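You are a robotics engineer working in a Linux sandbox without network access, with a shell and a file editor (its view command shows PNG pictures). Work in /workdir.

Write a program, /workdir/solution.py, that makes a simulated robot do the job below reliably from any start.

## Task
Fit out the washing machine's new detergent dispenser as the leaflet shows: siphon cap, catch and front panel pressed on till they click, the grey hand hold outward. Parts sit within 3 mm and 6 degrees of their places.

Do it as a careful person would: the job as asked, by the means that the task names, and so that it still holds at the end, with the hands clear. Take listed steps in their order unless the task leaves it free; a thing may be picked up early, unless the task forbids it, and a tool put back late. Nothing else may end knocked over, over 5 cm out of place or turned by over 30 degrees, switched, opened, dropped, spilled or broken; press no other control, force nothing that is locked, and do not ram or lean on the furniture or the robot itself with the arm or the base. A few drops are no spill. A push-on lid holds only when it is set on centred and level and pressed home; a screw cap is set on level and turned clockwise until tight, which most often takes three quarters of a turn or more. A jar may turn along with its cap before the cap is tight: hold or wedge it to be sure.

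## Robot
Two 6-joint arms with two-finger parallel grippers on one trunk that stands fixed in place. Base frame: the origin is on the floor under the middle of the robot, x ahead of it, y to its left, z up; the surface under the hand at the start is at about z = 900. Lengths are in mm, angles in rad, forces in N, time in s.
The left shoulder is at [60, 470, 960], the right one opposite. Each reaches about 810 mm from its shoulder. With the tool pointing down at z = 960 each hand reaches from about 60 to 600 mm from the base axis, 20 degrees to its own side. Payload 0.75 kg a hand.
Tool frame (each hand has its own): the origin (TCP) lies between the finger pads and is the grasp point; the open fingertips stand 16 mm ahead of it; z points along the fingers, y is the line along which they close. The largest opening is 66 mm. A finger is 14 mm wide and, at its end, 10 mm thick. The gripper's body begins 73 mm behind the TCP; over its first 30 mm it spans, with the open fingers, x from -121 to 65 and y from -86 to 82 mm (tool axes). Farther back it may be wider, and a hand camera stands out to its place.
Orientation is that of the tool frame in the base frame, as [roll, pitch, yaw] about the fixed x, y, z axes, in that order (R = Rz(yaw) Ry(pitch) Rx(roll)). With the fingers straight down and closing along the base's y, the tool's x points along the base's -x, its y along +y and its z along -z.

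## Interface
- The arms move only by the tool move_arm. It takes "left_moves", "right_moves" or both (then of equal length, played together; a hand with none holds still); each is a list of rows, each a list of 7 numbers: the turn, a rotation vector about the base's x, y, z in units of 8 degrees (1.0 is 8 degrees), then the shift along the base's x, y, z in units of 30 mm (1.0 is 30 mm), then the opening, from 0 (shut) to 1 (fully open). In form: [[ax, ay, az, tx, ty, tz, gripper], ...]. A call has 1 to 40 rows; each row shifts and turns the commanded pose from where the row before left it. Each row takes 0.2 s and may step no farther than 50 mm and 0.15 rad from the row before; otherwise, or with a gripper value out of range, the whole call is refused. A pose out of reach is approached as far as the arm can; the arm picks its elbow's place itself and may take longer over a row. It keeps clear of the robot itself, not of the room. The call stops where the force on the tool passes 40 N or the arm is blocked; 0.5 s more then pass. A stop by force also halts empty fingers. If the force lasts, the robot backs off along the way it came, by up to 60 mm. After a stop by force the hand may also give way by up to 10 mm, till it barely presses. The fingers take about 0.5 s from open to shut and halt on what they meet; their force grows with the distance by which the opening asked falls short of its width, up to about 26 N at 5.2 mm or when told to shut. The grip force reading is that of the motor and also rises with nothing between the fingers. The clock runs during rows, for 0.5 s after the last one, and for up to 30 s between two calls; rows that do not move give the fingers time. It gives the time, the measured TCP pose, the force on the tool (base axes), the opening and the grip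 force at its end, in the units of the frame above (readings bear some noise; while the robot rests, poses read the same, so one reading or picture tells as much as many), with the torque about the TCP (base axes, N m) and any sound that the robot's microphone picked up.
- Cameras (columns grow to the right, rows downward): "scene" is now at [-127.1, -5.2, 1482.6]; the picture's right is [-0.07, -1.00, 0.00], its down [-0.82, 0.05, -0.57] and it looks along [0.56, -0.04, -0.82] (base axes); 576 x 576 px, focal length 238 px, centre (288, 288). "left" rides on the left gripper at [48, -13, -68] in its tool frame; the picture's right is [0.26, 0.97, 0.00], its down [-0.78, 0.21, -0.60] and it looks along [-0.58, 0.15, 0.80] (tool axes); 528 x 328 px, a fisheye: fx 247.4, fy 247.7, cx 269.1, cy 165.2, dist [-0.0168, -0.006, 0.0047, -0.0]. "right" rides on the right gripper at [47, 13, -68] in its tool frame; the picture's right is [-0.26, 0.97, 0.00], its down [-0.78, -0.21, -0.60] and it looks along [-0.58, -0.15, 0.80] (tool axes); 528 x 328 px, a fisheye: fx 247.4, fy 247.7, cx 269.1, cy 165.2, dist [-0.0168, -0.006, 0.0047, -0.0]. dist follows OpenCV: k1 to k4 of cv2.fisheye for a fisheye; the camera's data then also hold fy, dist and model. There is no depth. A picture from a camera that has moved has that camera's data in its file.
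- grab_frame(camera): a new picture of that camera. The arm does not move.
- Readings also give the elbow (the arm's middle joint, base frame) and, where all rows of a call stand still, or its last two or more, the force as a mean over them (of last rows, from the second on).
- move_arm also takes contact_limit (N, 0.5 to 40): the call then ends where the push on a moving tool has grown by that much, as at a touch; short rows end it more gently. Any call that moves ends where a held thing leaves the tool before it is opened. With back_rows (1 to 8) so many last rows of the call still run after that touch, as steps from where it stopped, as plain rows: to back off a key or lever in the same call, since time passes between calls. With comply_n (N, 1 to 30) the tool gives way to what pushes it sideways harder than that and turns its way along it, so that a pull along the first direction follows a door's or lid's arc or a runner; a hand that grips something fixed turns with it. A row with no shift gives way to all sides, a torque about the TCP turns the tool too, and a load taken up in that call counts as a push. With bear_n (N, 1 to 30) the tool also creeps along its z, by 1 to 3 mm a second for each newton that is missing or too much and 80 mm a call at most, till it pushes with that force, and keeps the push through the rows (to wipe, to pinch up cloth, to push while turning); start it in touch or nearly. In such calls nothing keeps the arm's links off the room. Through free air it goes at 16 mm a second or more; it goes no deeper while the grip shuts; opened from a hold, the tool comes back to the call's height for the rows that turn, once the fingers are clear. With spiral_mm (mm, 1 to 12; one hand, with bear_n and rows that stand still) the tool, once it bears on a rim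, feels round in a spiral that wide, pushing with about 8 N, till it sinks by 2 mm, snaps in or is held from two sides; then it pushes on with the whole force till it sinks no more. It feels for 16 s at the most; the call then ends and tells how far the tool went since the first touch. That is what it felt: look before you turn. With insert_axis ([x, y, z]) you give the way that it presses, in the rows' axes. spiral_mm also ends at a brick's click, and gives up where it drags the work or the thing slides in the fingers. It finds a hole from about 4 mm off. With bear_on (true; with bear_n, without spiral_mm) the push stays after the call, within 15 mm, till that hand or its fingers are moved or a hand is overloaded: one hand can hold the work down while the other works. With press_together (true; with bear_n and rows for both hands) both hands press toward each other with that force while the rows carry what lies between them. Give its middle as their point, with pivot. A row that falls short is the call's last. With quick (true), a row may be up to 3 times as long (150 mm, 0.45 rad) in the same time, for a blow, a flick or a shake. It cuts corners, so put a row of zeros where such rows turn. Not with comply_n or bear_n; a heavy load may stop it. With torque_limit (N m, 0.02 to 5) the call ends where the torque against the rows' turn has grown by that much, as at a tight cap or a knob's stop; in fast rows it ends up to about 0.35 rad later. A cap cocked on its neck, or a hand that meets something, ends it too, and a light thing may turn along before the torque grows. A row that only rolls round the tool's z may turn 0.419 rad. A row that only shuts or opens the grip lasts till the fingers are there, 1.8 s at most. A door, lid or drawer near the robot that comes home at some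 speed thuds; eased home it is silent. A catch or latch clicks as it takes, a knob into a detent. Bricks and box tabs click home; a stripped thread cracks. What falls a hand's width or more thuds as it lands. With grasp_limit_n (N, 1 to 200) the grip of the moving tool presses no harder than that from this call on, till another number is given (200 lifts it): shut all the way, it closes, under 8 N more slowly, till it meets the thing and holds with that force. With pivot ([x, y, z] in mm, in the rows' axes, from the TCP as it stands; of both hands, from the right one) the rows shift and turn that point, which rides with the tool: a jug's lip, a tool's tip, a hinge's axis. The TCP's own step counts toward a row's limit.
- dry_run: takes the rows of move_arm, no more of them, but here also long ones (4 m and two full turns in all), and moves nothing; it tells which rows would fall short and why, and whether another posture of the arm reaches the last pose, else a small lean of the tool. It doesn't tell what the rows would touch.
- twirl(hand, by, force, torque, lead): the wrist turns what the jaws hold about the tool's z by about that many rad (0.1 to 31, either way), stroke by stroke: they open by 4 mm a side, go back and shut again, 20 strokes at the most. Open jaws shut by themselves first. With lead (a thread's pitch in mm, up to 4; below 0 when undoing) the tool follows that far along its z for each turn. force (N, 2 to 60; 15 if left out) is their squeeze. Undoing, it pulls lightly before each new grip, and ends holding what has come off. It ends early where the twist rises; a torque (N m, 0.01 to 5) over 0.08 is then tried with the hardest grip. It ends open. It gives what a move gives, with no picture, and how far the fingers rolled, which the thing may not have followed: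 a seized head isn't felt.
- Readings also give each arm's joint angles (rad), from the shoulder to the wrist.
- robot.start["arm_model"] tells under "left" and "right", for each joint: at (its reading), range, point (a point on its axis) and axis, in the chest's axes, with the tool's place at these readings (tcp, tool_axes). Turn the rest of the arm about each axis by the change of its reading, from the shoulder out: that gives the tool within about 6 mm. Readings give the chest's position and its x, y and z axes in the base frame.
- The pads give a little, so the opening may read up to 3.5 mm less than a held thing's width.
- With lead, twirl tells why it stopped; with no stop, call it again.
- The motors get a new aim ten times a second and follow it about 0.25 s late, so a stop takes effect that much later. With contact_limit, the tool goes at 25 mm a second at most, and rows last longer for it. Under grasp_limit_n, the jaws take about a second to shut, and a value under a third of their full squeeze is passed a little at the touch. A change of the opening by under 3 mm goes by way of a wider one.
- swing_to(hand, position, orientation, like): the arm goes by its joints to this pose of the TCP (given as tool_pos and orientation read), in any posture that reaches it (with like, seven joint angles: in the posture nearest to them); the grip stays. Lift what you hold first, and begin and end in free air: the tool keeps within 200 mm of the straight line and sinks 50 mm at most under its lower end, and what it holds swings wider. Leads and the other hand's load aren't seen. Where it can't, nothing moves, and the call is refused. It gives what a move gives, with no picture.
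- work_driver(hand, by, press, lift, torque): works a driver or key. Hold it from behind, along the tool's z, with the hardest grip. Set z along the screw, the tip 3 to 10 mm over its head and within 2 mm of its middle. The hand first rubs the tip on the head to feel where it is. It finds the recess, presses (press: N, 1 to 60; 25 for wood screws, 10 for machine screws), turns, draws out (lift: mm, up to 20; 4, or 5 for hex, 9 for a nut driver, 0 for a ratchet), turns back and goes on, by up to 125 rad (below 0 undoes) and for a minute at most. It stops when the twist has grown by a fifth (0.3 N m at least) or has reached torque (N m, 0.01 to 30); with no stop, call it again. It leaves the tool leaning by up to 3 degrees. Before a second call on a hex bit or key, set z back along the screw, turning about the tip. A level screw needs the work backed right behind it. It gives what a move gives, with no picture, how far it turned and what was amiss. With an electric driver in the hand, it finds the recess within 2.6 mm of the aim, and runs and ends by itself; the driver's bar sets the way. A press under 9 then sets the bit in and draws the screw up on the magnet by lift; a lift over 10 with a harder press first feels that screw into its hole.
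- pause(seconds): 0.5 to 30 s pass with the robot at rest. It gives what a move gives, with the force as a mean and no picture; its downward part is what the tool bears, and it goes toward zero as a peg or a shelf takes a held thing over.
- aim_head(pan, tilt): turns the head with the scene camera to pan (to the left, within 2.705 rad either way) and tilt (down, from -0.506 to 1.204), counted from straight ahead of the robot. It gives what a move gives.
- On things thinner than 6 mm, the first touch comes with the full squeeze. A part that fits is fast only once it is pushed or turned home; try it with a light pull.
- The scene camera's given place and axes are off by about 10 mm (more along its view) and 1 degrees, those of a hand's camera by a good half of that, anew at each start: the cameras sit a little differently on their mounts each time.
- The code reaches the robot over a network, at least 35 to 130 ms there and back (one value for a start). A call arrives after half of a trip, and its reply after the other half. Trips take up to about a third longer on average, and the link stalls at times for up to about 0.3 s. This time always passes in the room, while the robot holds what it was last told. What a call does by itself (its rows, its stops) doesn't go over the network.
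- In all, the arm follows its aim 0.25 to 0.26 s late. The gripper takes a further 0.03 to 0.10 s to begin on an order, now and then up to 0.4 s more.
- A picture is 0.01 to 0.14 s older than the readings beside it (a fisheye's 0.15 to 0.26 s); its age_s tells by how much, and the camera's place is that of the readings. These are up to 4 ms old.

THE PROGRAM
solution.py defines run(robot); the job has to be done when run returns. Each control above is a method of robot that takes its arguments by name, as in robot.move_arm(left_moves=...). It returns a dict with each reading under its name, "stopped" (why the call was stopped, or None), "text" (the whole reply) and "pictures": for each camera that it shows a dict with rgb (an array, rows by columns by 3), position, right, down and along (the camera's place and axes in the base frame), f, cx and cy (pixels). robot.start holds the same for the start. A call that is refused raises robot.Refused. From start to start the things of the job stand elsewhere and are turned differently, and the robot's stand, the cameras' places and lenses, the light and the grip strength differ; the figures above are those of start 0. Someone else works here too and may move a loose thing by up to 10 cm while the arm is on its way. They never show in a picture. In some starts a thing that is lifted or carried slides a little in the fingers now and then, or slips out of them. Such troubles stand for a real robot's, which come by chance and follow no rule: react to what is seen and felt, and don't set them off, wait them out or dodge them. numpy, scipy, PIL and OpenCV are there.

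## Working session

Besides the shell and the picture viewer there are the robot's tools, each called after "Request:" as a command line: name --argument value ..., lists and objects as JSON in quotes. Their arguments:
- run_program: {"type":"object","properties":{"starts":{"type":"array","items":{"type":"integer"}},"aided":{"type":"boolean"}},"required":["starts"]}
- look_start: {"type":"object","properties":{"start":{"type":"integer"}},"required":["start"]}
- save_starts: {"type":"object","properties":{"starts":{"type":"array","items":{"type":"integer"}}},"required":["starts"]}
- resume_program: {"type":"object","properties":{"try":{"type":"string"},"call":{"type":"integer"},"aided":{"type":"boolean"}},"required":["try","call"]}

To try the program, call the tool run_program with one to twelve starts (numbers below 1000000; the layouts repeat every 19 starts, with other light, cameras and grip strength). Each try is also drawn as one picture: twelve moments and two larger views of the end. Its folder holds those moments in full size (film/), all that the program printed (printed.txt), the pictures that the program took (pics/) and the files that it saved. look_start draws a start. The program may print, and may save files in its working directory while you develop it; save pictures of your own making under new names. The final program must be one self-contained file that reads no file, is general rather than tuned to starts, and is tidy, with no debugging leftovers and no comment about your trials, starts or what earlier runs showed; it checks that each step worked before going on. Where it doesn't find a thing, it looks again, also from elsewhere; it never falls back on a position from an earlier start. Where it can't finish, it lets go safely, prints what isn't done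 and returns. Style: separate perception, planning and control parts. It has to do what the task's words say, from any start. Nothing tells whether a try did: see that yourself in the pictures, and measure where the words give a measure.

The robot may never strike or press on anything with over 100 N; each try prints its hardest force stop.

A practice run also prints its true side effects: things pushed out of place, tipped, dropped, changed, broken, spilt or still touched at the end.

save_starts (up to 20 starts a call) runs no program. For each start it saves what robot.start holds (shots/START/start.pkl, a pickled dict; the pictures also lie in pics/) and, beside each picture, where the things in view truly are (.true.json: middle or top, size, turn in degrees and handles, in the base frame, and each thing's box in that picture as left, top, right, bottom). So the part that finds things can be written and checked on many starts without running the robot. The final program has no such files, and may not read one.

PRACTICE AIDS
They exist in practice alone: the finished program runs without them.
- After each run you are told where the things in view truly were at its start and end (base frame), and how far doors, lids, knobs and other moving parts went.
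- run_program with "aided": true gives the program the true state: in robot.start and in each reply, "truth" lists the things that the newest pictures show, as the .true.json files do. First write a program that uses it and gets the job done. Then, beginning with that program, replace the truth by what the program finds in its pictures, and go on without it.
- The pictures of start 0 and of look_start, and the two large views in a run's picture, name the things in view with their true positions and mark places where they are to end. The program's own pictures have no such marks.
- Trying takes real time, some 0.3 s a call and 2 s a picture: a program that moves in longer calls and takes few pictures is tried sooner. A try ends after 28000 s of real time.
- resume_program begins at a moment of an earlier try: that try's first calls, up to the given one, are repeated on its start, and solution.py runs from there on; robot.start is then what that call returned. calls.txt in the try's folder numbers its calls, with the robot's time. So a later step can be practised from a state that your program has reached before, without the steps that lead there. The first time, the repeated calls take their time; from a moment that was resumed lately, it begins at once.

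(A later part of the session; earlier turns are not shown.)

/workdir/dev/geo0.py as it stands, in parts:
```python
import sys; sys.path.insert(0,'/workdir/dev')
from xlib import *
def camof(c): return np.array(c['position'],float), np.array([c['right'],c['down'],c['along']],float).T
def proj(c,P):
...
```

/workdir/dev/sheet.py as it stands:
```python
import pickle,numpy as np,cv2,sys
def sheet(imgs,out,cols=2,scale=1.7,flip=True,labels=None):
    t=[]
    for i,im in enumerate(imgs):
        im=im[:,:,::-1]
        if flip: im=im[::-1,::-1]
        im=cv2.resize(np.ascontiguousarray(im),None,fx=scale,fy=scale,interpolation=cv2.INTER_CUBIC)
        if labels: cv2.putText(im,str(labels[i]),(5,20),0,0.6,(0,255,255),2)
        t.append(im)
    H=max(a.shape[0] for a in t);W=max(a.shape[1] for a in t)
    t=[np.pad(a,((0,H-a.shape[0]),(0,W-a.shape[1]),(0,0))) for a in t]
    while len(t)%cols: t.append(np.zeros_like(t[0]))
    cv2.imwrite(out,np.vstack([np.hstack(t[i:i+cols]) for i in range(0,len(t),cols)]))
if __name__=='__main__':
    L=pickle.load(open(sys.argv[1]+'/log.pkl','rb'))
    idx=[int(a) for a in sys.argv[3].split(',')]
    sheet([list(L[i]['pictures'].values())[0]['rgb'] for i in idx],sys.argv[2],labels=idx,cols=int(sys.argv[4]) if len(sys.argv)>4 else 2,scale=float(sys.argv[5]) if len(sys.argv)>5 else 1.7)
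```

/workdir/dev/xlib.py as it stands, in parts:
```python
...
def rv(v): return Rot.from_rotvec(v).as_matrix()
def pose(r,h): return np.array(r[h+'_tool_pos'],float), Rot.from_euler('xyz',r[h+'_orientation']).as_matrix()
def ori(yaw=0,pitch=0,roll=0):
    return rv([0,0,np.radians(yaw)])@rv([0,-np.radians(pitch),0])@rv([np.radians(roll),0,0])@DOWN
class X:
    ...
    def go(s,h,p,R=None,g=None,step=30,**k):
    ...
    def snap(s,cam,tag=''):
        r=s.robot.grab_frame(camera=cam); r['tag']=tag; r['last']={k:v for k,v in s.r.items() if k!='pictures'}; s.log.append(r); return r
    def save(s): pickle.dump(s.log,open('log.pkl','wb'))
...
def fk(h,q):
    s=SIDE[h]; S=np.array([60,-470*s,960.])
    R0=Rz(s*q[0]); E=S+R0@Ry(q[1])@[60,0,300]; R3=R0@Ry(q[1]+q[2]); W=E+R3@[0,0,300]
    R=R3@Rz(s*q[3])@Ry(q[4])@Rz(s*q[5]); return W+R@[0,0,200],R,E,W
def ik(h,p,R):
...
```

View /workdir/view/a.png

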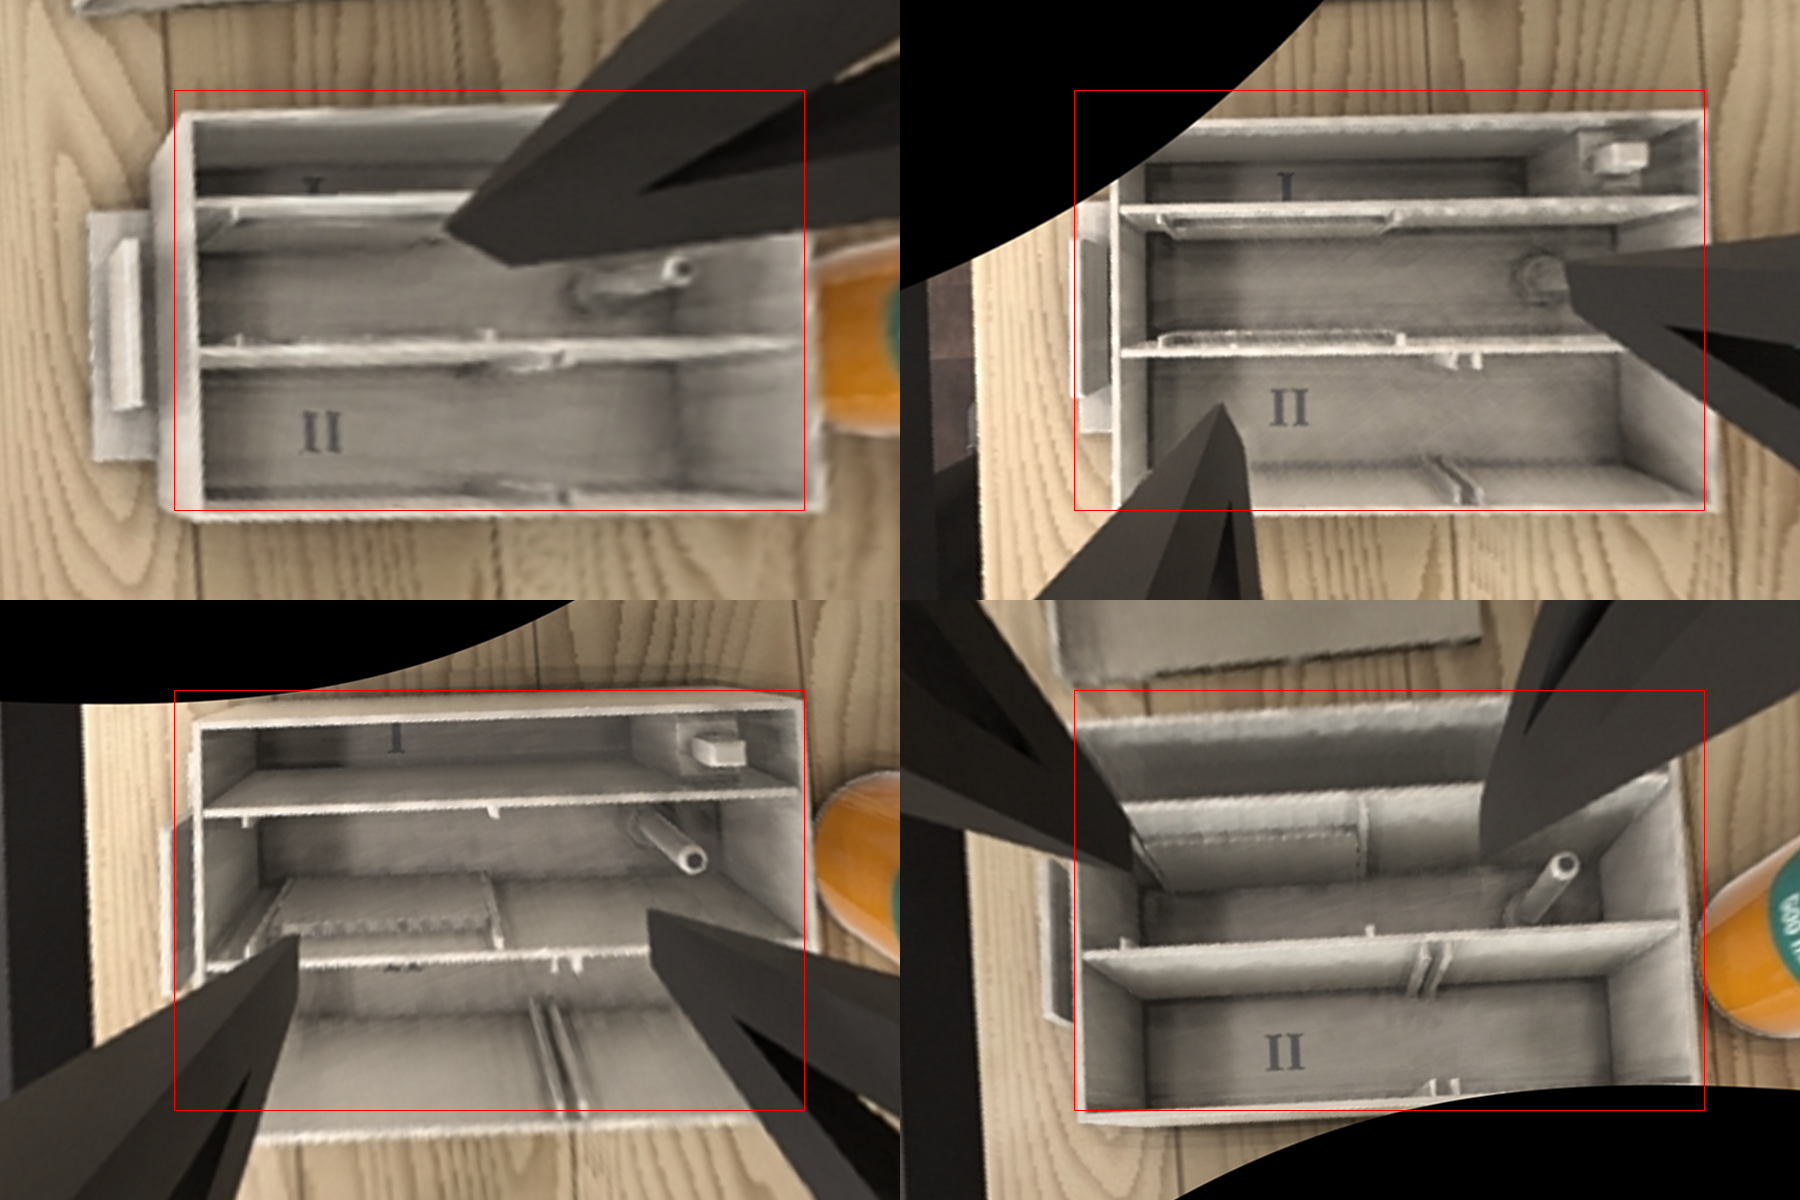

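```bash
mkdir -p /workdir/src; cd /workdir; cat > src/a_base.py <<'E'
"""Fit out a detergent dispenser: flap, siphon cap, cover, catch and front panel.

Lengths are in mm and angles in rad. A pose is a 4 x 4 matrix, in the base frame
unless its name says otherwise. The file has four parts: geometry, perception,
planning and control.
"""
import itertools
from dataclasses import dataclass, field

import cv2
import numpy as np
from scipy.spatial.transform import Rotation

# =============================================================================
# Geometry
# =============================================================================
X, Y, Z = np.eye(3)
DEG = np.pi / 180


def turn(vector):
    return cv2.Rodrigues(np.asarray(vector, float))[0]


def turn_of(matrix):
    return Rotation.from_matrix(matrix[:3, :3]).as_rotvec()


def pose(position=(0, 0, 0), rotation=None):
    result = np.eye(4)
    result[:3, 3] = position
    if rotation is not None:
        result[:3, :3] = rotation
    return result


def inverse(frame):
    return pose(-frame[:3, 3] @ frame[:3, :3], frame[:3, :3].T)


def apply(frame, points):
    return np.asarray(points, float) @ frame[:3, :3].T + frame[:3, 3]


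def nudged(frame, step):
    """The frame shifted by step[:3] and turned about its own origin by step[3:]."""
    return pose(frame[:3, 3] + step[:3], turn(step[3:]) @ frame[:3, :3])


def step_between(start, end):
    return np.r_[end[:3, 3] - start[:3, 3], turn_of(end[:3, :3] @ start[:3, :3].T)]


def shifted(frame, shift):
    return pose(frame[:3, 3] + shift, frame[:3, :3])


def yaw_of(frame):
    return np.arctan2(frame[1, 0], frame[0, 0])


def length(vectors):
    return np.linalg.norm(vectors, axis=-1)


def unit(vectors):
    return vectors / (length(vectors)[..., None] + 1e-12)


def spread(shift, angle):
    """Covariance of a pose from the standard deviations of its shift and turn."""
    return np.diag(np.r_[np.broadcast_to(shift, 3), np.broadcast_to(angle, 3)] ** 2)


def moved_to(covariance, lever):
    """The covariance of a rigid motion, seen at a point that lies lever away."""
    carry = np.eye(6)
    carry[:3, 3:] = np.cross(np.eye(3), lever).T
    return carry @ covariance @ carry.T


def rotated(covariance, rotation):
    both = np.kron(np.eye(2), rotation[:3, :3])
    return both @ covariance @ both.T


E
cat > src/b_shape.py <<'E'
class Shape:
    """A union of boxes (x0, x1, y0, y1, z0, z1, rounding) and upright
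    cylinders (x, y, radius, z0, z1, rounding), with points along its edges."""

    def __init__(self, boxes=(), cylinders=(), spacing=2.0):
        self.boxes = np.array(boxes, float).reshape(-1, 7)
        self.cylinders = np.array(cylinders, float).reshape(-1, 6)
        self.spacing = spacing
        self.low, self.high = self.boxes[:, 0:6:2], self.boxes[:, 1:6:2]
        rows = [edge for box in self.boxes for edge in self._box_edges(box)]
        rows += [edge for cylinder in self.cylinders for edge in self._rims(cylinder)]
        point, tangent, first, second, rounding = (np.concatenate(a) for a in zip(*rows))
        beside = [self.contains(point + 0.3 * (a * first + b * second))
                  for a, b in ((1, -1), (-1, 1), (1, 1))]
        keep = ~np.any(beside, axis=0)
        self.source = np.repeat(np.arange(len(rows)), [len(row[0]) for row in rows])[keep]
        self.point, self.tangent, self.first, self.second, self.rounding = (
            a[keep] for a in (point, tangent, first, second, rounding))

    def _stations(self, start, end):
        count = max(1, round((end - start) / self.spacing))
        return start + (np.arange(count) + 0.5) * (end - start) / count

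    def _box_edges(self, box):
        limits, rounding = box[:6].reshape(3, 2), box[6]
        for along, (a, b) in enumerate(((1, 2), (2, 0), (0, 1))):
            stations = self._stations(limits[along, 0] + rounding, limits[along, 1] - rounding)
            for i, j in itertools.product((0, 1), repeat=2):
                point = np.zeros((len(stations), 3))
                point[:, along], point[:, a], point[:, b] = stations, limits[a, i], limits[b, j]
                axes = np.eye(3)[[along, a, b]] * [[1], [2 * i - 1], [2 * j - 1]]
                yield (point, *(np.tile(axis, (len(point), 1)) for axis in axes),
                       np.full(len(point), rounding))

    def _rims(self, cylinder):
        x, y, radius, bottom, top, rounding = cylinder
        angle = self._stations(0, 2 * np.pi * radius) / radius
        outward = np.c_[np.cos(angle), np.sin(angle), 0 * angle]
        for height, side in ((bottom, -1), (top, 1)):
            yield (outward * radius + (x, y, height), np.cross(Z, outward), outward,
                   np.tile(side * Z, (len(angle), 1)), np.full(len(angle), rounding))

    def distance(self, points):
        """How far the points lie outside the shape (below zero inside)."""
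        points = points[:, None]
        beyond = [np.maximum(self.low - points, points - self.high)]
        x, y, radius, bottom, top, _ = self.cylinders.T
        radial = np.hypot(points[..., 0] - x, points[..., 1] - y) - radius
        axial = np.maximum(bottom - points[..., 2], points[..., 2] - top)
        beyond.append(np.stack([radial, axial, np.minimum(radial, 0) - 1e3], -1))
        beyond = np.concatenate(beyond, 1)
        return (length(np.maximum(beyond, 0)) + np.minimum(beyond.max(-1), 0)).min(1)

    def contains(self, points):
        return self.distance(points) < 0

    def hides(self, points, eye):
        """Which of the points the shape hides from an eye."""
        ray = eye - points
        ray[np.abs(ray) < 1e-9] = 1e-9
        a = (self.low - points[:, None]) / ray[:, None]
        b = (self.high - points[:, None]) / ray[:, None]
        enter, leave = np.minimum(a, b).max(-1), np.maximum(a, b).min(-1)
        hidden = (np.maximum(enter, 0) < np.minimum(leave, 1)).any(1)
        for x, y, radius, bottom, top, _ in self.cylinders:
            offset, flat = points[:, :2] - (x, y), ray[:, :2]
            ends = (np.array([bottom, top]) - points[:, 2:]) / ray[:, 2:]
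            first, last = np.maximum(ends.min(1), 0), np.minimum(ends.max(1), 1)
            nearest = np.clip(-(offset * flat).sum(1) / (flat * flat).sum(1), first, last)
            hidden |= (first < last) & (length(offset + nearest[:, None] * flat) < radius)
        return hidden

    def edges_from(self, eye):
        """The edges that an eye sees: points, tangents, the way to the side that
        faces up or (on an outline) into the shape, and kind: 0 crease, 1 outline,
        2 crease of a top face, 3 outline of a top face."""
        sight = unit(eye - self.point)
        facing_1, facing_2 = (sight * self.first).sum(1), (sight * self.second).sum(1)
        corner = self.first + self.second
        outline = (facing_1 > 0) != (facing_2 > 0)
        across = unit(np.cross(self.tangent, sight))
        across *= np.sign((across * corner).sum(1))[:, None]
        normal = np.where(outline[:, None], across, unit(corner))
        point = self.point + self.rounding[:, None] * (normal - corner)
        top_1 = (self.first[:, 2] > 0.5) & (facing_1 > 0)
        top_2 = (self.second[:, 2] > 0.5) & (facing_2 > 0)
        inward = np.where(top_1[:, None], -self.second, -self.first)
        inward = np.where(outline[:, None], -across, inward)
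        seen = np.maximum(facing_1, facing_2) > 0
        seen &= outline | (np.minimum(facing_1, facing_2) > 0.08)
        rows = [(point, self.point + 0.05 * corner, self.tangent, inward,
                 outline + 2 * (top_1 | top_2), seen, self.source)]
        for k, (x, y, radius, bottom, top, rounding) in enumerate(self.cylinders):
            height = self._stations(bottom + rounding, top - rounding)[:, None]
            bearing = np.arctan2(eye[1] - y, eye[0] - x)
            opening = np.arccos(min(1, radius / np.hypot(eye[0] - x, eye[1] - y)))
            for angle in (bearing - opening, bearing + opening):
                outward = np.array([np.cos(angle), np.sin(angle), 0]) + 0 * height
                side = outward * radius + (x, y, 0) + height * Z
                ones = np.ones(len(side), int)
                rows.append((side, side + 0.1 * outward, Z + 0 * side, -outward, ones,
                             ones > 0, ones * (-1 - k)))
        point, probe, tangent, inward, kind, seen, source = (np.concatenate(a) for a in zip(*rows))
        seen[seen] = ~self.hides(probe[seen], eye)
        self.last_seen = seen
        return point[seen], tangent[seen], inward[seen], kind[seen]


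E
cat > dev/vis0.py <<'E'
import sys; sys.path.insert(0,'/workdir/dev')
exec(open('/workdir/src/a_base.py').read()); exec(open('/workdir/src/b_shape.py').read())
import pickle, json
class Picture:
    def __init__(s,d):
        s.rgb=d['rgb']; s.d=d
        R=np.array([d['right'],d['down'],d['along']],float).T; u,_,vt=np.linalg.svd(R)
        s.camera=pose(d['position'],u@vt)
        s.f=np.array([d['f'],d.get('fy',d['f'])]); s.c=np.array([d['cx'],d['cy']]); s.k=d.get('dist')
        s.col=cv2.GaussianBlur(s.rgb.astype(np.float32),(0,0),0.6)
        g=s.col.mean(2); s.mask=cv2.dilate(cv2.morphologyEx((g<0.30*np.percentile(g,85)).astype(np.uint8),cv2.MORPH_OPEN,np.ones((5,5))),np.ones((9,9)))>0
    def project(s,P):
        if s.k is None: return P[...,:2]/np.maximum(P[...,2:],1)*s.f+s.c
        r=np.hypot(P[...,0],P[...,1])+1e-9; th=np.arctan2(r,P[...,2]); k=s.k; t2=th*th
        return P[...,:2]*(th*(1+t2*(k[0]+t2*(k[1]+t2*(k[2]+t2*k[3]))))/r)[...,None]*s.f+s.c
    def rays(s,uv):
        d=(np.asarray(uv,float)-s.c)/s.f
        if s.k is None: return unit(np.concatenate([d,np.ones_like(d[...,:1])],-1))
        r=length(d)+1e-9; th=r.copy(); k=s.k
        for _ in range(6): t2=th*th; th=r/(1+t2*(k[0]+t2*(k[1]+t2*(k[2]+t2*k[3]))))
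        return np.concatenate([d*(np.sin(th)/r)[...,None],np.cos(th)[...,None]],-1)
    def usable(s,uv,m=3):
        h,w=s.mask.shape; i=np.rint(uv).astype(int)
        ok=(i[:,0]>=m)&(i[:,0]<w-m)&(i[:,1]>=m)&(i[:,1]<h-m)
        ok[ok]=~s.mask[i[ok,1],i[ok,0]]; return ok
def geom(pic,T,P,Tn,In):
    """T: body in camera"""
    Pc=apply(T,P); uv=pic.project(Pc); R=T[:3,:3]
    t=unit(pic.project(Pc+0.1*Tn@R.T)-uv); n=np.c_[-t[:,1],t[:,0]]
    n*=np.sign(((pic.project(Pc+0.1*In@R.T)-uv)*n).sum(1)+1e-12)[:,None]
    return Pc,uv,t,n
def profiles(img,uv,t,n,S):
    out=0
    for a in(-1.5,0,1.5):
        q=(uv[:,None]+a*t[:,None]+S[None,:,None]*n[:,None]).astype(np.float32)
        out=out+cv2.remap(img,q[...,0],q[...,1],cv2.INTER_LINEAR,borderMode=cv2.BORDER_REPLICATE)/3
    return out
def measure(pic,shape,T,reach,colour=None):
    eye=inverse(T)[:3,3]; P,Tn,In,kind=shape.edges_from(eye); idx=np.nonzero(shape.last_seen)[0]
    Pc,uv,t,n=geom(pic,T,P,Tn,In); ok=pic.usable(uv)
    idx,P,Tn,In,kind,Pc,uv,t,n=[a[ok] for a in(idx,P,Tn,In,kind,Pc,uv,t,n)]
    S=np.arange(-reach-1,reach+1.01,0.5); pr=profiles(pic.col,uv,t,n,S)
    g=(pr[:,2:]-pr[:,:-2]); S=S[1:-1]; lum=g.mean(2); mag=np.sqrt((g*g).mean(2))
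    if colour is None:
        e=np.where((kind==2)[:,None],np.where(lum>0,lum,-0.25*lum),np.where((kind==3)[:,None],np.where(lum>0,mag,0.35*mag),0.6*mag))
    else:
        e=np.where((kind%2==1)[:,None],np.where(g@colour>0,mag,0.1*mag),0.5*mag)
    pk=(e[:,1:-1]>e[:,:-2])&(e[:,1:-1]>=e[:,2:])
    off=S[1:-1]+0.25*(e[:,:-2]-e[:,2:])/np.minimum(e[:,:-2]+e[:,2:]-2*e[:,1:-1],-1e-6)
    w=np.where(pk,e[:,1:-1]**2/(e[:,1:-1]**2+8**2),0); off=np.where(pk,off,0)
    J3=np.stack([((pic.project(Pc+0.05*a)-uv)*n).sum(1)/0.05 for a in np.eye(3)],1)
    return dict(P=P,Pc=Pc,uv=uv,n=n,off=off,w=w,J3=J3,kind=kind,idx=idx)
def assign(m,pred,sig):
    l=m['w']*np.exp(-0.5*((m['off']-pred[:,None])/sig)**2); s=l.sum(1)
    return (l*m['off']).sum(1)/(s+1e-9), s/(s+0.25), l.max(1)
def fit(pic,shape,T0,cov,sigs=(6,4,3,2,1.4,1,0.8),colour=None,start=None):
    T=T0 if start is None else start; info=np.linalg.inv(cov)
    for sig in sigs:
        m=measure(pic,shape,T,np.ceil(2.5*sig),colour)
        if len(m['P'])<10: return T,0,m
        J=np.c_[m['J3'],np.cross(m['Pc']-T[:3,3],m['J3'])]; d=np.zeros(6); d0=step_between(T0,T)
        for _ in range(6):
            tg,w,q=assign(m,J@d,sig); W=w/(sig*sig*4)
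            d=np.linalg.solve((J.T*W)@J+info,(J.T*W)@tg-info@d0)
        T=nudged(T,d)
    return T,q.mean(),m
def draw(pic,items,sc=3,flip=True,crop=None):
    im=cv2.resize(np.ascontiguousarray(pic.rgb[:,:,::-1]),None,fx=sc,fy=sc,interpolation=cv2.INTER_CUBIC)
    for shape,T,col in items:
        P=shape.edges_from(inverse(T)[:3,3])[0]; uv=pic.project(apply(T,P)); ok=pic.usable(uv,0)
        for u,o in zip(uv,ok):
            if o: cv2.circle(im,(int(round((u[0]+.5)*sc-.5)),int(round((u[1]+.5)*sc-.5))),1 if sc>2.5 else 0,col,-1)
    if crop is not None:
        x,y,r=crop; im=cv2.getRectSubPix(im,(int(2*r*sc),int(2*r*sc)),(float((x+.5)*sc),float((y+.5)*sc)))
    return np.ascontiguousarray(im[::-1,::-1]) if flip else im
def grid(t,out,cols=2):
    H=max(a.shape[0] for a in t);W=max(a.shape[1] for a in t)
    t=[np.pad(a,((0,H-a.shape[0]),(0,W-a.shape[1]),(0,0))) for a in t]
    while len(t)%cols: t.append(np.zeros_like(t[0]))
    cv2.imwrite(out,np.vstack([np.hstack(t[i:i+cols]) for i in range(0,len(t),cols)]))
def truth(r,name):
    for t in r['truth']:
        if name in t['name'] : return t
def tpose(t): return pose([t['centre'][0],t['centre'][1],t['foot_top_z'][0]],turn(Z*t['yaw']*DEG))
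def tool(r,h): return pose(r[h+'_tool_pos'],Rotation.from_euler('xyz',r[h+'_orientation']).as_matrix())
DP=dict(x0=-92,w=2.5,H=51,d1a=35.5,d1b=38,d2a=-14,d2b=-11.5,fl=3,footw=50,footh=3,tx0=-108,tx1=-102,tw=35,th=27,
  gx0=30,gx1=32.5,gx2=38,gx3=40.5,gd=5,gh=48,lx0=-78,lx1=-75.5,lx2=6,lx3=8.5,ld=4,lh=48,ledge=35,ledged=3,
  px=82,py=12,pr=4.5,ph=42,cr=9,ch=8,bx0=85,bh=36,qx0=92,qx1=103,qy0=48,qy1=57,qh=47,wx=2.5)
def dispenser(p,spacing=2.0):
    g=type('P',(),p); W=70; x1=118
    B=[(g.x0,x1,-W,W,0,g.fl,0),(g.x0,x1,-W,-W+g.w,0,g.H,0),(g.x0,x1,W-g.w,W,0,g.H,0),(g.x0,g.x0+g.wx,-W,W,0,g.H,0),(x1-g.wx,x1,-W,W,0,g.H,0),
       (g.x0+1,x1-1,g.d1a,g.d1b,1,g.H,0),(g.x0+1,x1-1,g.d2a,g.d2b,1,g.H,0),(-118,g.x0+1,-g.footw,g.footw,0,g.footh,0),(g.tx0,g.tx1,-g.tw,g.tw,1,g.th,0.5),
       (g.bx0,x1-1,g.d1b-1,W-1,1,g.bh,0),(g.qx0,g.qx1,g.qy0,g.qy1,g.bh-2,g.qh,0.5)]
    for a,b in((g.gx0,g.gx1),(g.gx2,g.gx3)): B+=[(a,b,-W+1,-W+g.w+g.gd,1,g.gh,0),(a,b,g.d2a-g.gd,g.d2a+1,1,g.gh,0)]
    for a,b in((g.lx0,g.lx1),(g.lx2,g.lx3)): B+=[(a,b,g.d2b-1,g.d2b+g.ld,1,g.lh,0),(a,b,g.d1a-g.ld,g.d1a+1,1,g.lh,0)]
    B+=[(g.lx1-1,g.lx2+1,g.d2b-1,g.d2b+g.ledged,1,g.ledge,0),(g.lx1-1,g.lx2+1,g.d1a-g.ledged,g.d1a+1,1,g.ledge,0)]
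    return Shape(B,[(g.px,g.py,g.pr,1,g.ph,0.3),(g.px,g.py,g.cr,1,g.ch,0)],spacing)
def cam_cov(T,sh=6,an=2.5*DEG): return moved_to(spread(sh,an),T[:3,3])
E
cat > dev/g1.py <<'E'
from vis0 import *
import time
L=pickle.load(open('runs/004_start6/log.pkl','rb'))[:21]+pickle.load(open('runs/003_start0/log.pkl','rb'))[8:]
S=dispenser(DP); S4=dispenser(DP,6); rng=np.random.default_rng(0); out=[]; ims=[]
for i,r in enumerate(L):
    pic=Picture(r['pictures']['left']); W=tpose(truth(r,'detergent')); T0=inverse(pic.camera)@W; cov=cam_cov(T0); t=time.time()
    best=max((fit(pic,S4,T0,cov,(6,4,2.5,1.5,1),start=nudged(T0,rng.multivariate_normal(np.zeros(6),cov*0.6))) for k in range(30)),key=lambda a:a[1]*len(a[2]['P']))
    T,q,m=fit(pic,S,T0,cov,(2,1.4,1,.8,.8),start=best[0]); C=W@inverse(T); d=step_between(pic.camera,C)
    print(i,round(q,2),len(m['P']),d[:3].round(1),(d[3:]/DEG).round(1),round(time.time()-t,1))
    out.append((r,T)); ims.append(draw(pic,[(S,T,(0,0,255))],1.8))
pickle.dump(out,open('dev/disp_views.pkl','wb'))
grid([ims[i] for i in (2,7,11,20)],'view/a.png')
E
python3 dev/g1.py
```

```text
0 0.53 1534 [-2.8 -1.2  5.6] [ 1.7  1.1 -1. ] 3.0
1 0.47 1506 [-5.   4.1 10.9] [ 0.6  1.2 -0.7] 2.8
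2 0.46 1378 [-1.1  0.1  4.4] [ 3.1  0.6 -1.1] 2.6
3 0.49 1661 [-2.3  4.   6. ] [ 2.  -0.1 -2.1] 3.6
4 0.43 1378 [-4.7 -1.   5.5] [ 1.4  0.9 -1.9] 3.1
5 0.47 1544 [-0.4 -2.9  2.1] [ 1.6  0.8 -2.4] 3.8
6 0.47 1370 [ 0.7 -4.6  1.6] [ 1.5  0.4 -2.9] 3.4
7 0.51 889 [-0.5  4.7  9. ] [ 1.3  2.1 -1.9] 2.7
8 0.47 839 [-2.5  3.3  2.6] [ 2.   0.2 -1.5] 2.8
9 0.42 1328 [-2.9 -3.1  7.9] [ 0.9  1.4 -1.5] 3.6
10 0.6 779 [-7.5  5.6  6.3] [ 1.6 -1.3 -1.5] 2.5
11 0.39 1319 [ 2.1 -3.1  5.3] [ 0.7  0.8 -1.6] 3.4
12 0.38 969 [-2.1 -1.4 -0.1] [ 2.4  0.3 -1.1] 2.9
13 0.48 933 [7.2 1.9 7.8] [ 1.6  1.1 -1.8] 2.9
14 0.44 1160 [-5.3 -2.7  8.3] [ 1.2  1.2 -2. ] 3.0
15 0.43 1400 [-3.8  1.5 -0.6] [ 1.6  0.6 -1.1] 3.2
16 0.35 1282 [-2.5 -3.   1. ] [ 2.4  0.7 -2.8] 3.2
17 0.54 1111 [-3.9  3.7  1.2] [ 1.1 -0.4 -1.1] 2.5
18 0.44 1326 [-3.7 -1.9  4.1] [ 2.5  0.5 -1.3] 3.0
19 0.57 676 [0.2 3.3 5.1] [ 0.5 -0.5 -1.8] 1.9
20 0.43 523 [3.9 1.1 4.8] [ 2.2 -1.4 -0.3] 2.0
21 0.49 1285 [-1.8 -1.8  1.8] [ 2.4 -2.6 -2.4] 3.0
22 0.45 1216 [-4.4 -2.3 -0.7] [ 0.9 -2.  -2.3] 3.1
23 0.46 1185 [-4.9 -1.1 -2. ] [ 0.2 -2.7 -2. ] 2.9
24 0.4 845 [-1.1  0.8 -2. ] [ 0.9 -2.3 -4.4] 2.6
25 0.42 1254 [-2.6  0.5  4.4] [ 3.2 -3.3 -3.3] 2.8
26 0.5 1091 [3.3 0.8 0.7] [ 1.7 -1.3 -3.8] 2.9
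27 0.44 966 [15.3 -9.4  9.2] [ 1.9  3.5 -3.4] 2.7
```

View /workdir/view/a.png

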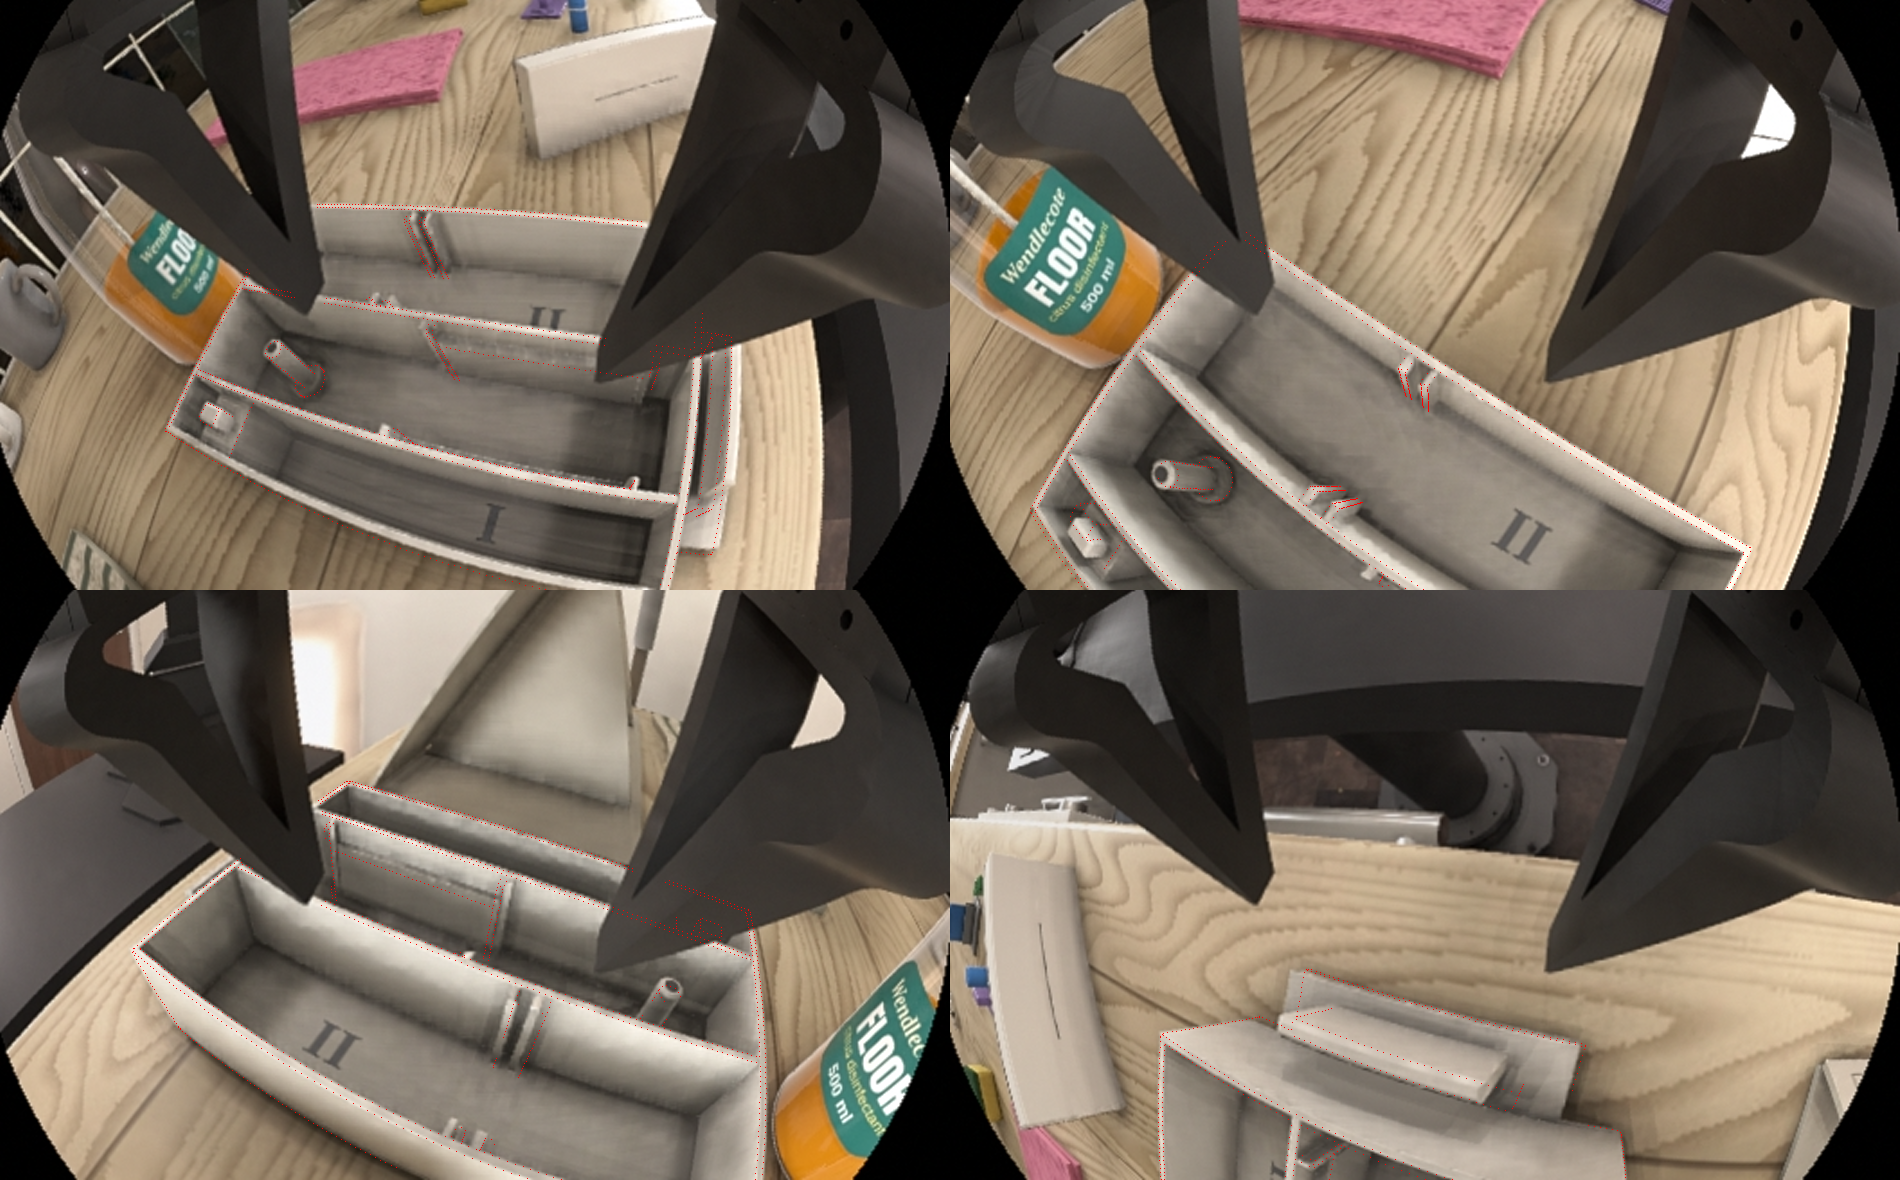

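```bash
cd /workdir; cat dev/xlib.py > solution.py; cat >> solution.py <<'E'
def run(robot):
    x=X(robot); T={t['name']:t for t in robot.start['truth']}
    t0=time.time()
    x.go('left',[330,200,1090],ori(-30,0)); x.go('right',[330,-260,1090],ori(30,0))
    for g in (1,.7,.45,.25,0):
        for h in ('left','right'):
            x.go(h,x.cmd[h][0],g=g); x.r=robot.pause(seconds=0.5); x.snap(h,f'finger {g}')
    x.go('left',[330,200,1090],ori(-30,0),g=1); x.go('right',[330,-260,1090],ori(30,0),g=1)
    print('real',time.time()-t0)
    x.go('right',[290,-210,1110],ori(90,45))
    for yaw in (-130,-90,-45,0,45,90):
        x.go('left',[290,40,1090],ori(yaw,0)); x.snap('right',f'outside {yaw}')
    x.go('right',[300,-260,1110],ori(40,0))
    h='left'
    x.go(h,[330,200,1090],ori(-30,0))
    x.go(h,[440,215,1030],ori(-30,0))
    print('real',time.time()-t0)
    q0=ik(h,*x.cmd[h]); F=[]
    for j in range(6):
        amp=[0.03,0.04,0.05,0.06,0.06,0.08][j]
        seq=list(np.linspace(0,1,5)[1:])+list(np.linspace(1,-1,13)[1:])+list(np.linspace(-1,1,13)[1:])+[0]
        for k,a in enumerate(seq):
            q=q0.copy(); q[j]+=a*amp; p,R,_,_=fk(h,q)
            r=x.go(h,p,R); F.append((j,q,{k:v for k,v in r.items() if k!='truth'}))
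            if k in(3,7,9,11,15,19,21,23,27): x.snap(h,f'fric {j} {k}')
        r=robot.pause(seconds=3); F.append((j,q,{k:v for k,v in r.items() if k!='truth'}))
    pickle.dump(F,open('fric.pkl','wb'))
    print('real',time.time()-t0)
    x.save()
E
```

```text
(no output)
```

Request:
run_program --starts '[3]' --aided true

```text
start 3: the program ran to its end; ended at 216 s after 284 calls; force stops 0; side effects: none; picture: runs/005_start3/film.png
truly, at the start (base frame, mm): white detergent dispenser middle [461.0, 250.0, 925.0], turned -100.0 degrees; blue liquid flap middle [399.0, -390.0, 936.0], turned -118.0 degrees; purple softener cover middle [422.0, -278.0, 914.0], turned 83.0 degrees; blue siphon cap middle [325.0, -92.0, 926.0], turned -84.0 degrees; green release catch middle [380.0, -202.0, 911.0], turned -105.0 degrees; dispenser front panel middle [407.0, 0.0, 934.0], turned -116.0 degrees; floor spray bottle head middle [639.0, 217.0, 1036.0], turned -78.0 degrees; floor spray bottle trigger middle [632.0, 247.0, 1114.0], turned to -0.0 degrees (shut 0.0, open 20.0); oven mode dial middle [249.0, -310.0, 798.0], turned to 0.0 degrees (shut 0.0, open 270.0); flap stand middle [398.0, -390.0, 911.0], turned -118.0 degrees; floor spray bottle middle [640.0, 210.0, 1003.0], turned -78.0 degrees; top drawer middle [506.0, 85.0, 772.0], slid to 0.0 (shut 0.0, open 475.0)
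truly, at the end (base frame, mm): white detergent dispenser middle [461.0, 250.0, 925.0], turned -100.0 degrees; blue liquid flap middle [399.0, -390.0, 936.0], turned -118.0 degrees; purple softener cover middle [422.0, -278.0, 914.0], turned 83.0 degrees; blue siphon cap middle [325.0, -92.0, 926.0], turned -84.0 degrees; green release catch middle [380.0, -202.0, 911.0], turned -105.0 degrees; dispenser front panel middle [407.0, 0.0, 934.0], turned -116.0 degrees; floor spray bottle middle [640.0, 210.0, 1003.0], turned -78.0 degrees; floor spray bottle trigger middle [632.0, 247.0, 1114.0], turned to -0.0 degrees (shut 0.0, open 20.0); floor spray bottle head middle [639.0, 217.0, 1036.0], turned -78.0 degrees; flap stand middle [398.0, -390.0, 911.0], turned -118.0 degrees; top drawer middle [506.0, 85.0, 772.0], slid to 0.0 (shut 0.0, open 475.0); oven mode dial middle [249.0, -310.0, 798.0], turned to 0.0 degrees (shut 0.0, open 270.0); sponge middle [630.0, -320.0, 916.0]; leaflet middle [422.0, 612.0, 1033.0], turned -92.0 degrees; microfibre cloth middle [700.0, -80.0, 906.0]; second drawer middle [506.0, 85.0, 630.0], slid to 0.0 (shut 0.0, open 475.0)
truly, parts that move: floor spray bottle trigger turns from 0 (shut) to 20 (open) degrees: -0 at the start, -0 to -0 on the way, -0 at the end; oven mode dial turns from 0 (shut) to 270 (open) degrees: 0 at the start, 0 to 0 on the way, 0 at the end; top drawer slides from 0 (shut) to 475 (open) mm: 0 at the start, 0 to 0 on the way, 0 at the end; second drawer slides from 0 (shut) to 475 (open) mm: 0 at the start, 0 to 0 on the way, 0 at the end
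d [ 440.  215. 1030.] err [-0.5  2.3 -2. ] [-0.5  1.2  0.5] F [10.8, -8.1, 5.3] stop None t 193.9 []
left cmd [ 440.  215. 1030.] err [-0.9  2.  -2. ] [-0.7  1.3  0.4] F [-4.2, 2.3, -3.2] stop None t 194.7 []
left cmd [ 440.  215. 1030.] err [-0.6  2.4 -1.9] [-0.4  1.1  0.4] F [2.0, -0.3, -0.3] stop None t 195.6 []
left cmd [ 440.  215. 1030.] err [-1.   2.1 -1.9] [-0.6  1.3  0.3] F [-2.4, 1.5, -3.9] stop None t 196.3 []
left cmd [ 440.  215. 1030.] err [-1.3  1.6 -2.1] [-0.6  1.3  0.1] F [-4.4, 1.4, -4.3] stop None t 197.2 []
left cmd [ 440.  215. 1030.] err [-1.   2.1 -2. ] [-0.4  1.2  0.6] F [0.2, 0.5, -0.5] stop None t 198.1 []
left cmd [ 440.  215. 1030.] err [-1.6  2.1 -1.8] [-0.4  1.5  0.2] F [-3.2, 1.1, -0.9] stop None t 199.2 []
left cmd [ 440.  215. 1030.] err [-1.2  2.8 -1.5] [-0.4  1.3  0.5] F [-7.0, 4.2, -4.6] stop None t 200.0 []
left cmd [ 440.  215. 1030.] err [-1.5  3.  -1.1] [-0.4  1.5  0.3] F [-15.6, 8.5, -9.5] stop None t 200.7 []
left cmd [ 440.  215. 1030.] err [-0.7  2.5 -1. ] [-0.5  1.2  0.3] F [3.3, -1.5, 1.7] stop None t 201.5 []
left cmd [ 440.  215. 1030.] err [-1.3  2.9 -1.1] [-0.4  1.4 -0.2] F [-14.8, 10.4, -9.0] stop None t 202.4 []
left cmd [ 440.  215. 1030.] err [-0.4  2.4 -1.1] [-0.6  1.1 -0.1] F [4.7, -2.3, 3.4] stop None t 203.2 []
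left cmd [ 440.  215. 1030.] err [-0.8  2.7 -1.1] [-0.5  1.3  0. ] F [-6.4, 4.5, -5.1] stop None t 203.9 []
left cmd [ 440.  215. 1030.] err [-0.7  2.7 -1. ] [-0.6  1.3 -0.1] F [-6.1, 3.2, -2.8] stop None t 204.7 []
left cmd [ 440.  215. 1030.] err [-0.2  3.4 -0.8] [-0.5  1.2  0. ] F [1.1, 0.0, 1.2] stop None t 205.6 []
left cmd [ 440.  215. 1030.] err [-0.8  2.4 -0.8] [-0.6  1.3 -0.4] F [-2.4, 2.2, -3.0] stop None t 206.4 []
left cmd [ 440.  215. 1030.] err [-1.2  2.7 -0.6] [-0.5  1.4 -0.2] F [-7.8, 4.4, -4.1] stop None t 207.3 []
left cmd [ 440.  215. 1030.] err [-0.7  2.5 -0.5] [-0.5  1.2 -0.1] F [-9.4, 6.7, -6.1] stop None t 208.1 []
left cmd [ 440.  215. 1030.] err [-0.6  2.5 -0.4] [-0.5  1.2  0. ] F [-10.1, 6.7, -5.0] stop None t 209.0 []
left cmd [ 440.  215. 1030.] err [-0.7  2.5 -0.3] [-0.5  1.3 -0. ] F [-9.7, 7.1, -5.6] stop None t 209.8 []
left cmd [ 440.  215. 1030.] err [ 0.7  1.7 -0.4] [-0.7  0.9  0.1] F [-0.6, 1.6, -0.7] stop None t 210.7 []
left cmd [ 440.  215. 1030.] err [ 0.4  1.9 -0.3] [-0.6  1.  -0.3] F [-3.6, 3.1, -2.5] stop None t 211.5 []
left cmd [ 440.  215. 1030.] err [ 0.2  2.2 -0.3] [-0.6  1.   0.3] F [-5.3, 3.7, -3.5] stop None t 212.3 []
real 304.78381061553955
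```

```bash
cd /workdir; grep real runs/005_start3/printed.txt; python3 dev/sheet.py runs/005_start3 view/a.png 0,2,4,6,8,9,10,11,12,13,14,15 3 1.2; python3 - <<'E'
import pickle,numpy as np
F=pickle.load(open('/workdir/runs/005_start3/fric.pkl','rb'))
np.set_printoptions(linewidth=200,suppress=True)
q0=None
for j in range(6):
    rows=[(q,r) for jj,q,r in F if jj==j]
    if q0 is None: q0=rows[-1][0]; print(q0)
    print('joint',j)
    print(' cmd',np.array([(q[j]-q0[j])*1000 for q,r in rows]).round().astype(int))
    print(' got',np.array([(np.delete(r['left_joint angles'],2)[j]-q0[j])*1000 for q,r in rows]).round().astype(int))
    print(' last all',((np.delete(rows[-1][1]['left_joint angles'],2)-q0)*1000).round())
E
```

```text
real 38.61977195739746
real 69.46457195281982
real 304.78381061553955
[ 0.5910329   0.34427148  1.20034124 -0.          1.59697993  0.06743412]
joint 0
 cmd [  7  15  22  30  25  20  15  10   5   0  -5 -10 -15 -20 -25 -30 -25 -20 -15 -10  -5   0   5  10  15  20  25  30   0   0]
 got [ -6   4   8  16  18  11   6  -1  -5 -12 -17 -22 -24 -29 -34 -39 -39 -38 -32 -26 -20 -13  -8  -5  -1   6  13  20  -6  -8]
 last all [-8. -4.  3. 16.  9. -6.]
joint 1
 cmd [ 10  20  30  40  33  27  20  13   7   0  -7 -13 -20 -27 -33 -40 -33 -27 -20 -13  -7   0   7  13  20  27  33  40   0   0]
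 got [-2 10 17 28 28 28 28 28 28 26 26 17  5  3 -5 -7 -9 -9 -9 -9 -9 -5 -4  5 14 16 21 28 23 19]
 last all [-12.  19.   3.  19.   7.  -8.]
joint 2
 cmd [ 12  25  38  50  42  33  25  17   8   0  -8 -17 -25 -33 -42 -50 -42 -33 -25 -17  -8   0   8  17  25  33  42  50   0   0]
 got [ 13  27  43  55  51  50  34  29  20  10   1  -4 -13 -18 -29 -38 -38 -31 -31 -22 -17  -8   6  15  20  32  37  43   8   3]
 last all [-10.  10.   3.  17.   9.  -8.]
joint 3
 cmd [ 15  30  45  60  50  40  30  20  10   0 -10 -20 -30 -40 -50 -60 -50 -40 -30 -20 -10   0  10  20  30  40  50  60   0   0]
 got [ 26  44  59  75  73  58  51  42  33  23  12   5 -12 -17 -26 -38 -38 -28 -16  -7   5  16  24  35  45  56  65  75  26  19]
 last all [-12.   7.   3.  19.   9.  -8.]
joint 4
 cmd [ 15  30  45  60  50  40  30  20  10   0 -10 -20 -30 -40 -50 -60 -50 -40 -30 -20 -10   0  10  20  30  40  50  60   0   0]
 got [ 19  28  49  63  66  58  49  38  24  14  -4  -5 -21 -23 -40 -45 -47 -35 -24 -17  -4   0  10  24  31  47  49  59  16  12]
 last all [-12.   5.   4.  21.  12.  -8.]
joint 5
 cmd [ 20  40  60  80  67  53  40  27  13   0 -13 -27 -40 -53 -67 -80 -67 -53 -40 -27 -13   0  13  27  40  53  67  80   0   0]
 got [  3  26  43  66  60  45  38  22  12  -6 -22 -27 -46 -57 -72 -86 -83 -67 -51 -41 -25 -20  -2  12  27  41  57  64  -6  -8]
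 last all [-12.   5.  -4.  17.  10.  -8.]
```

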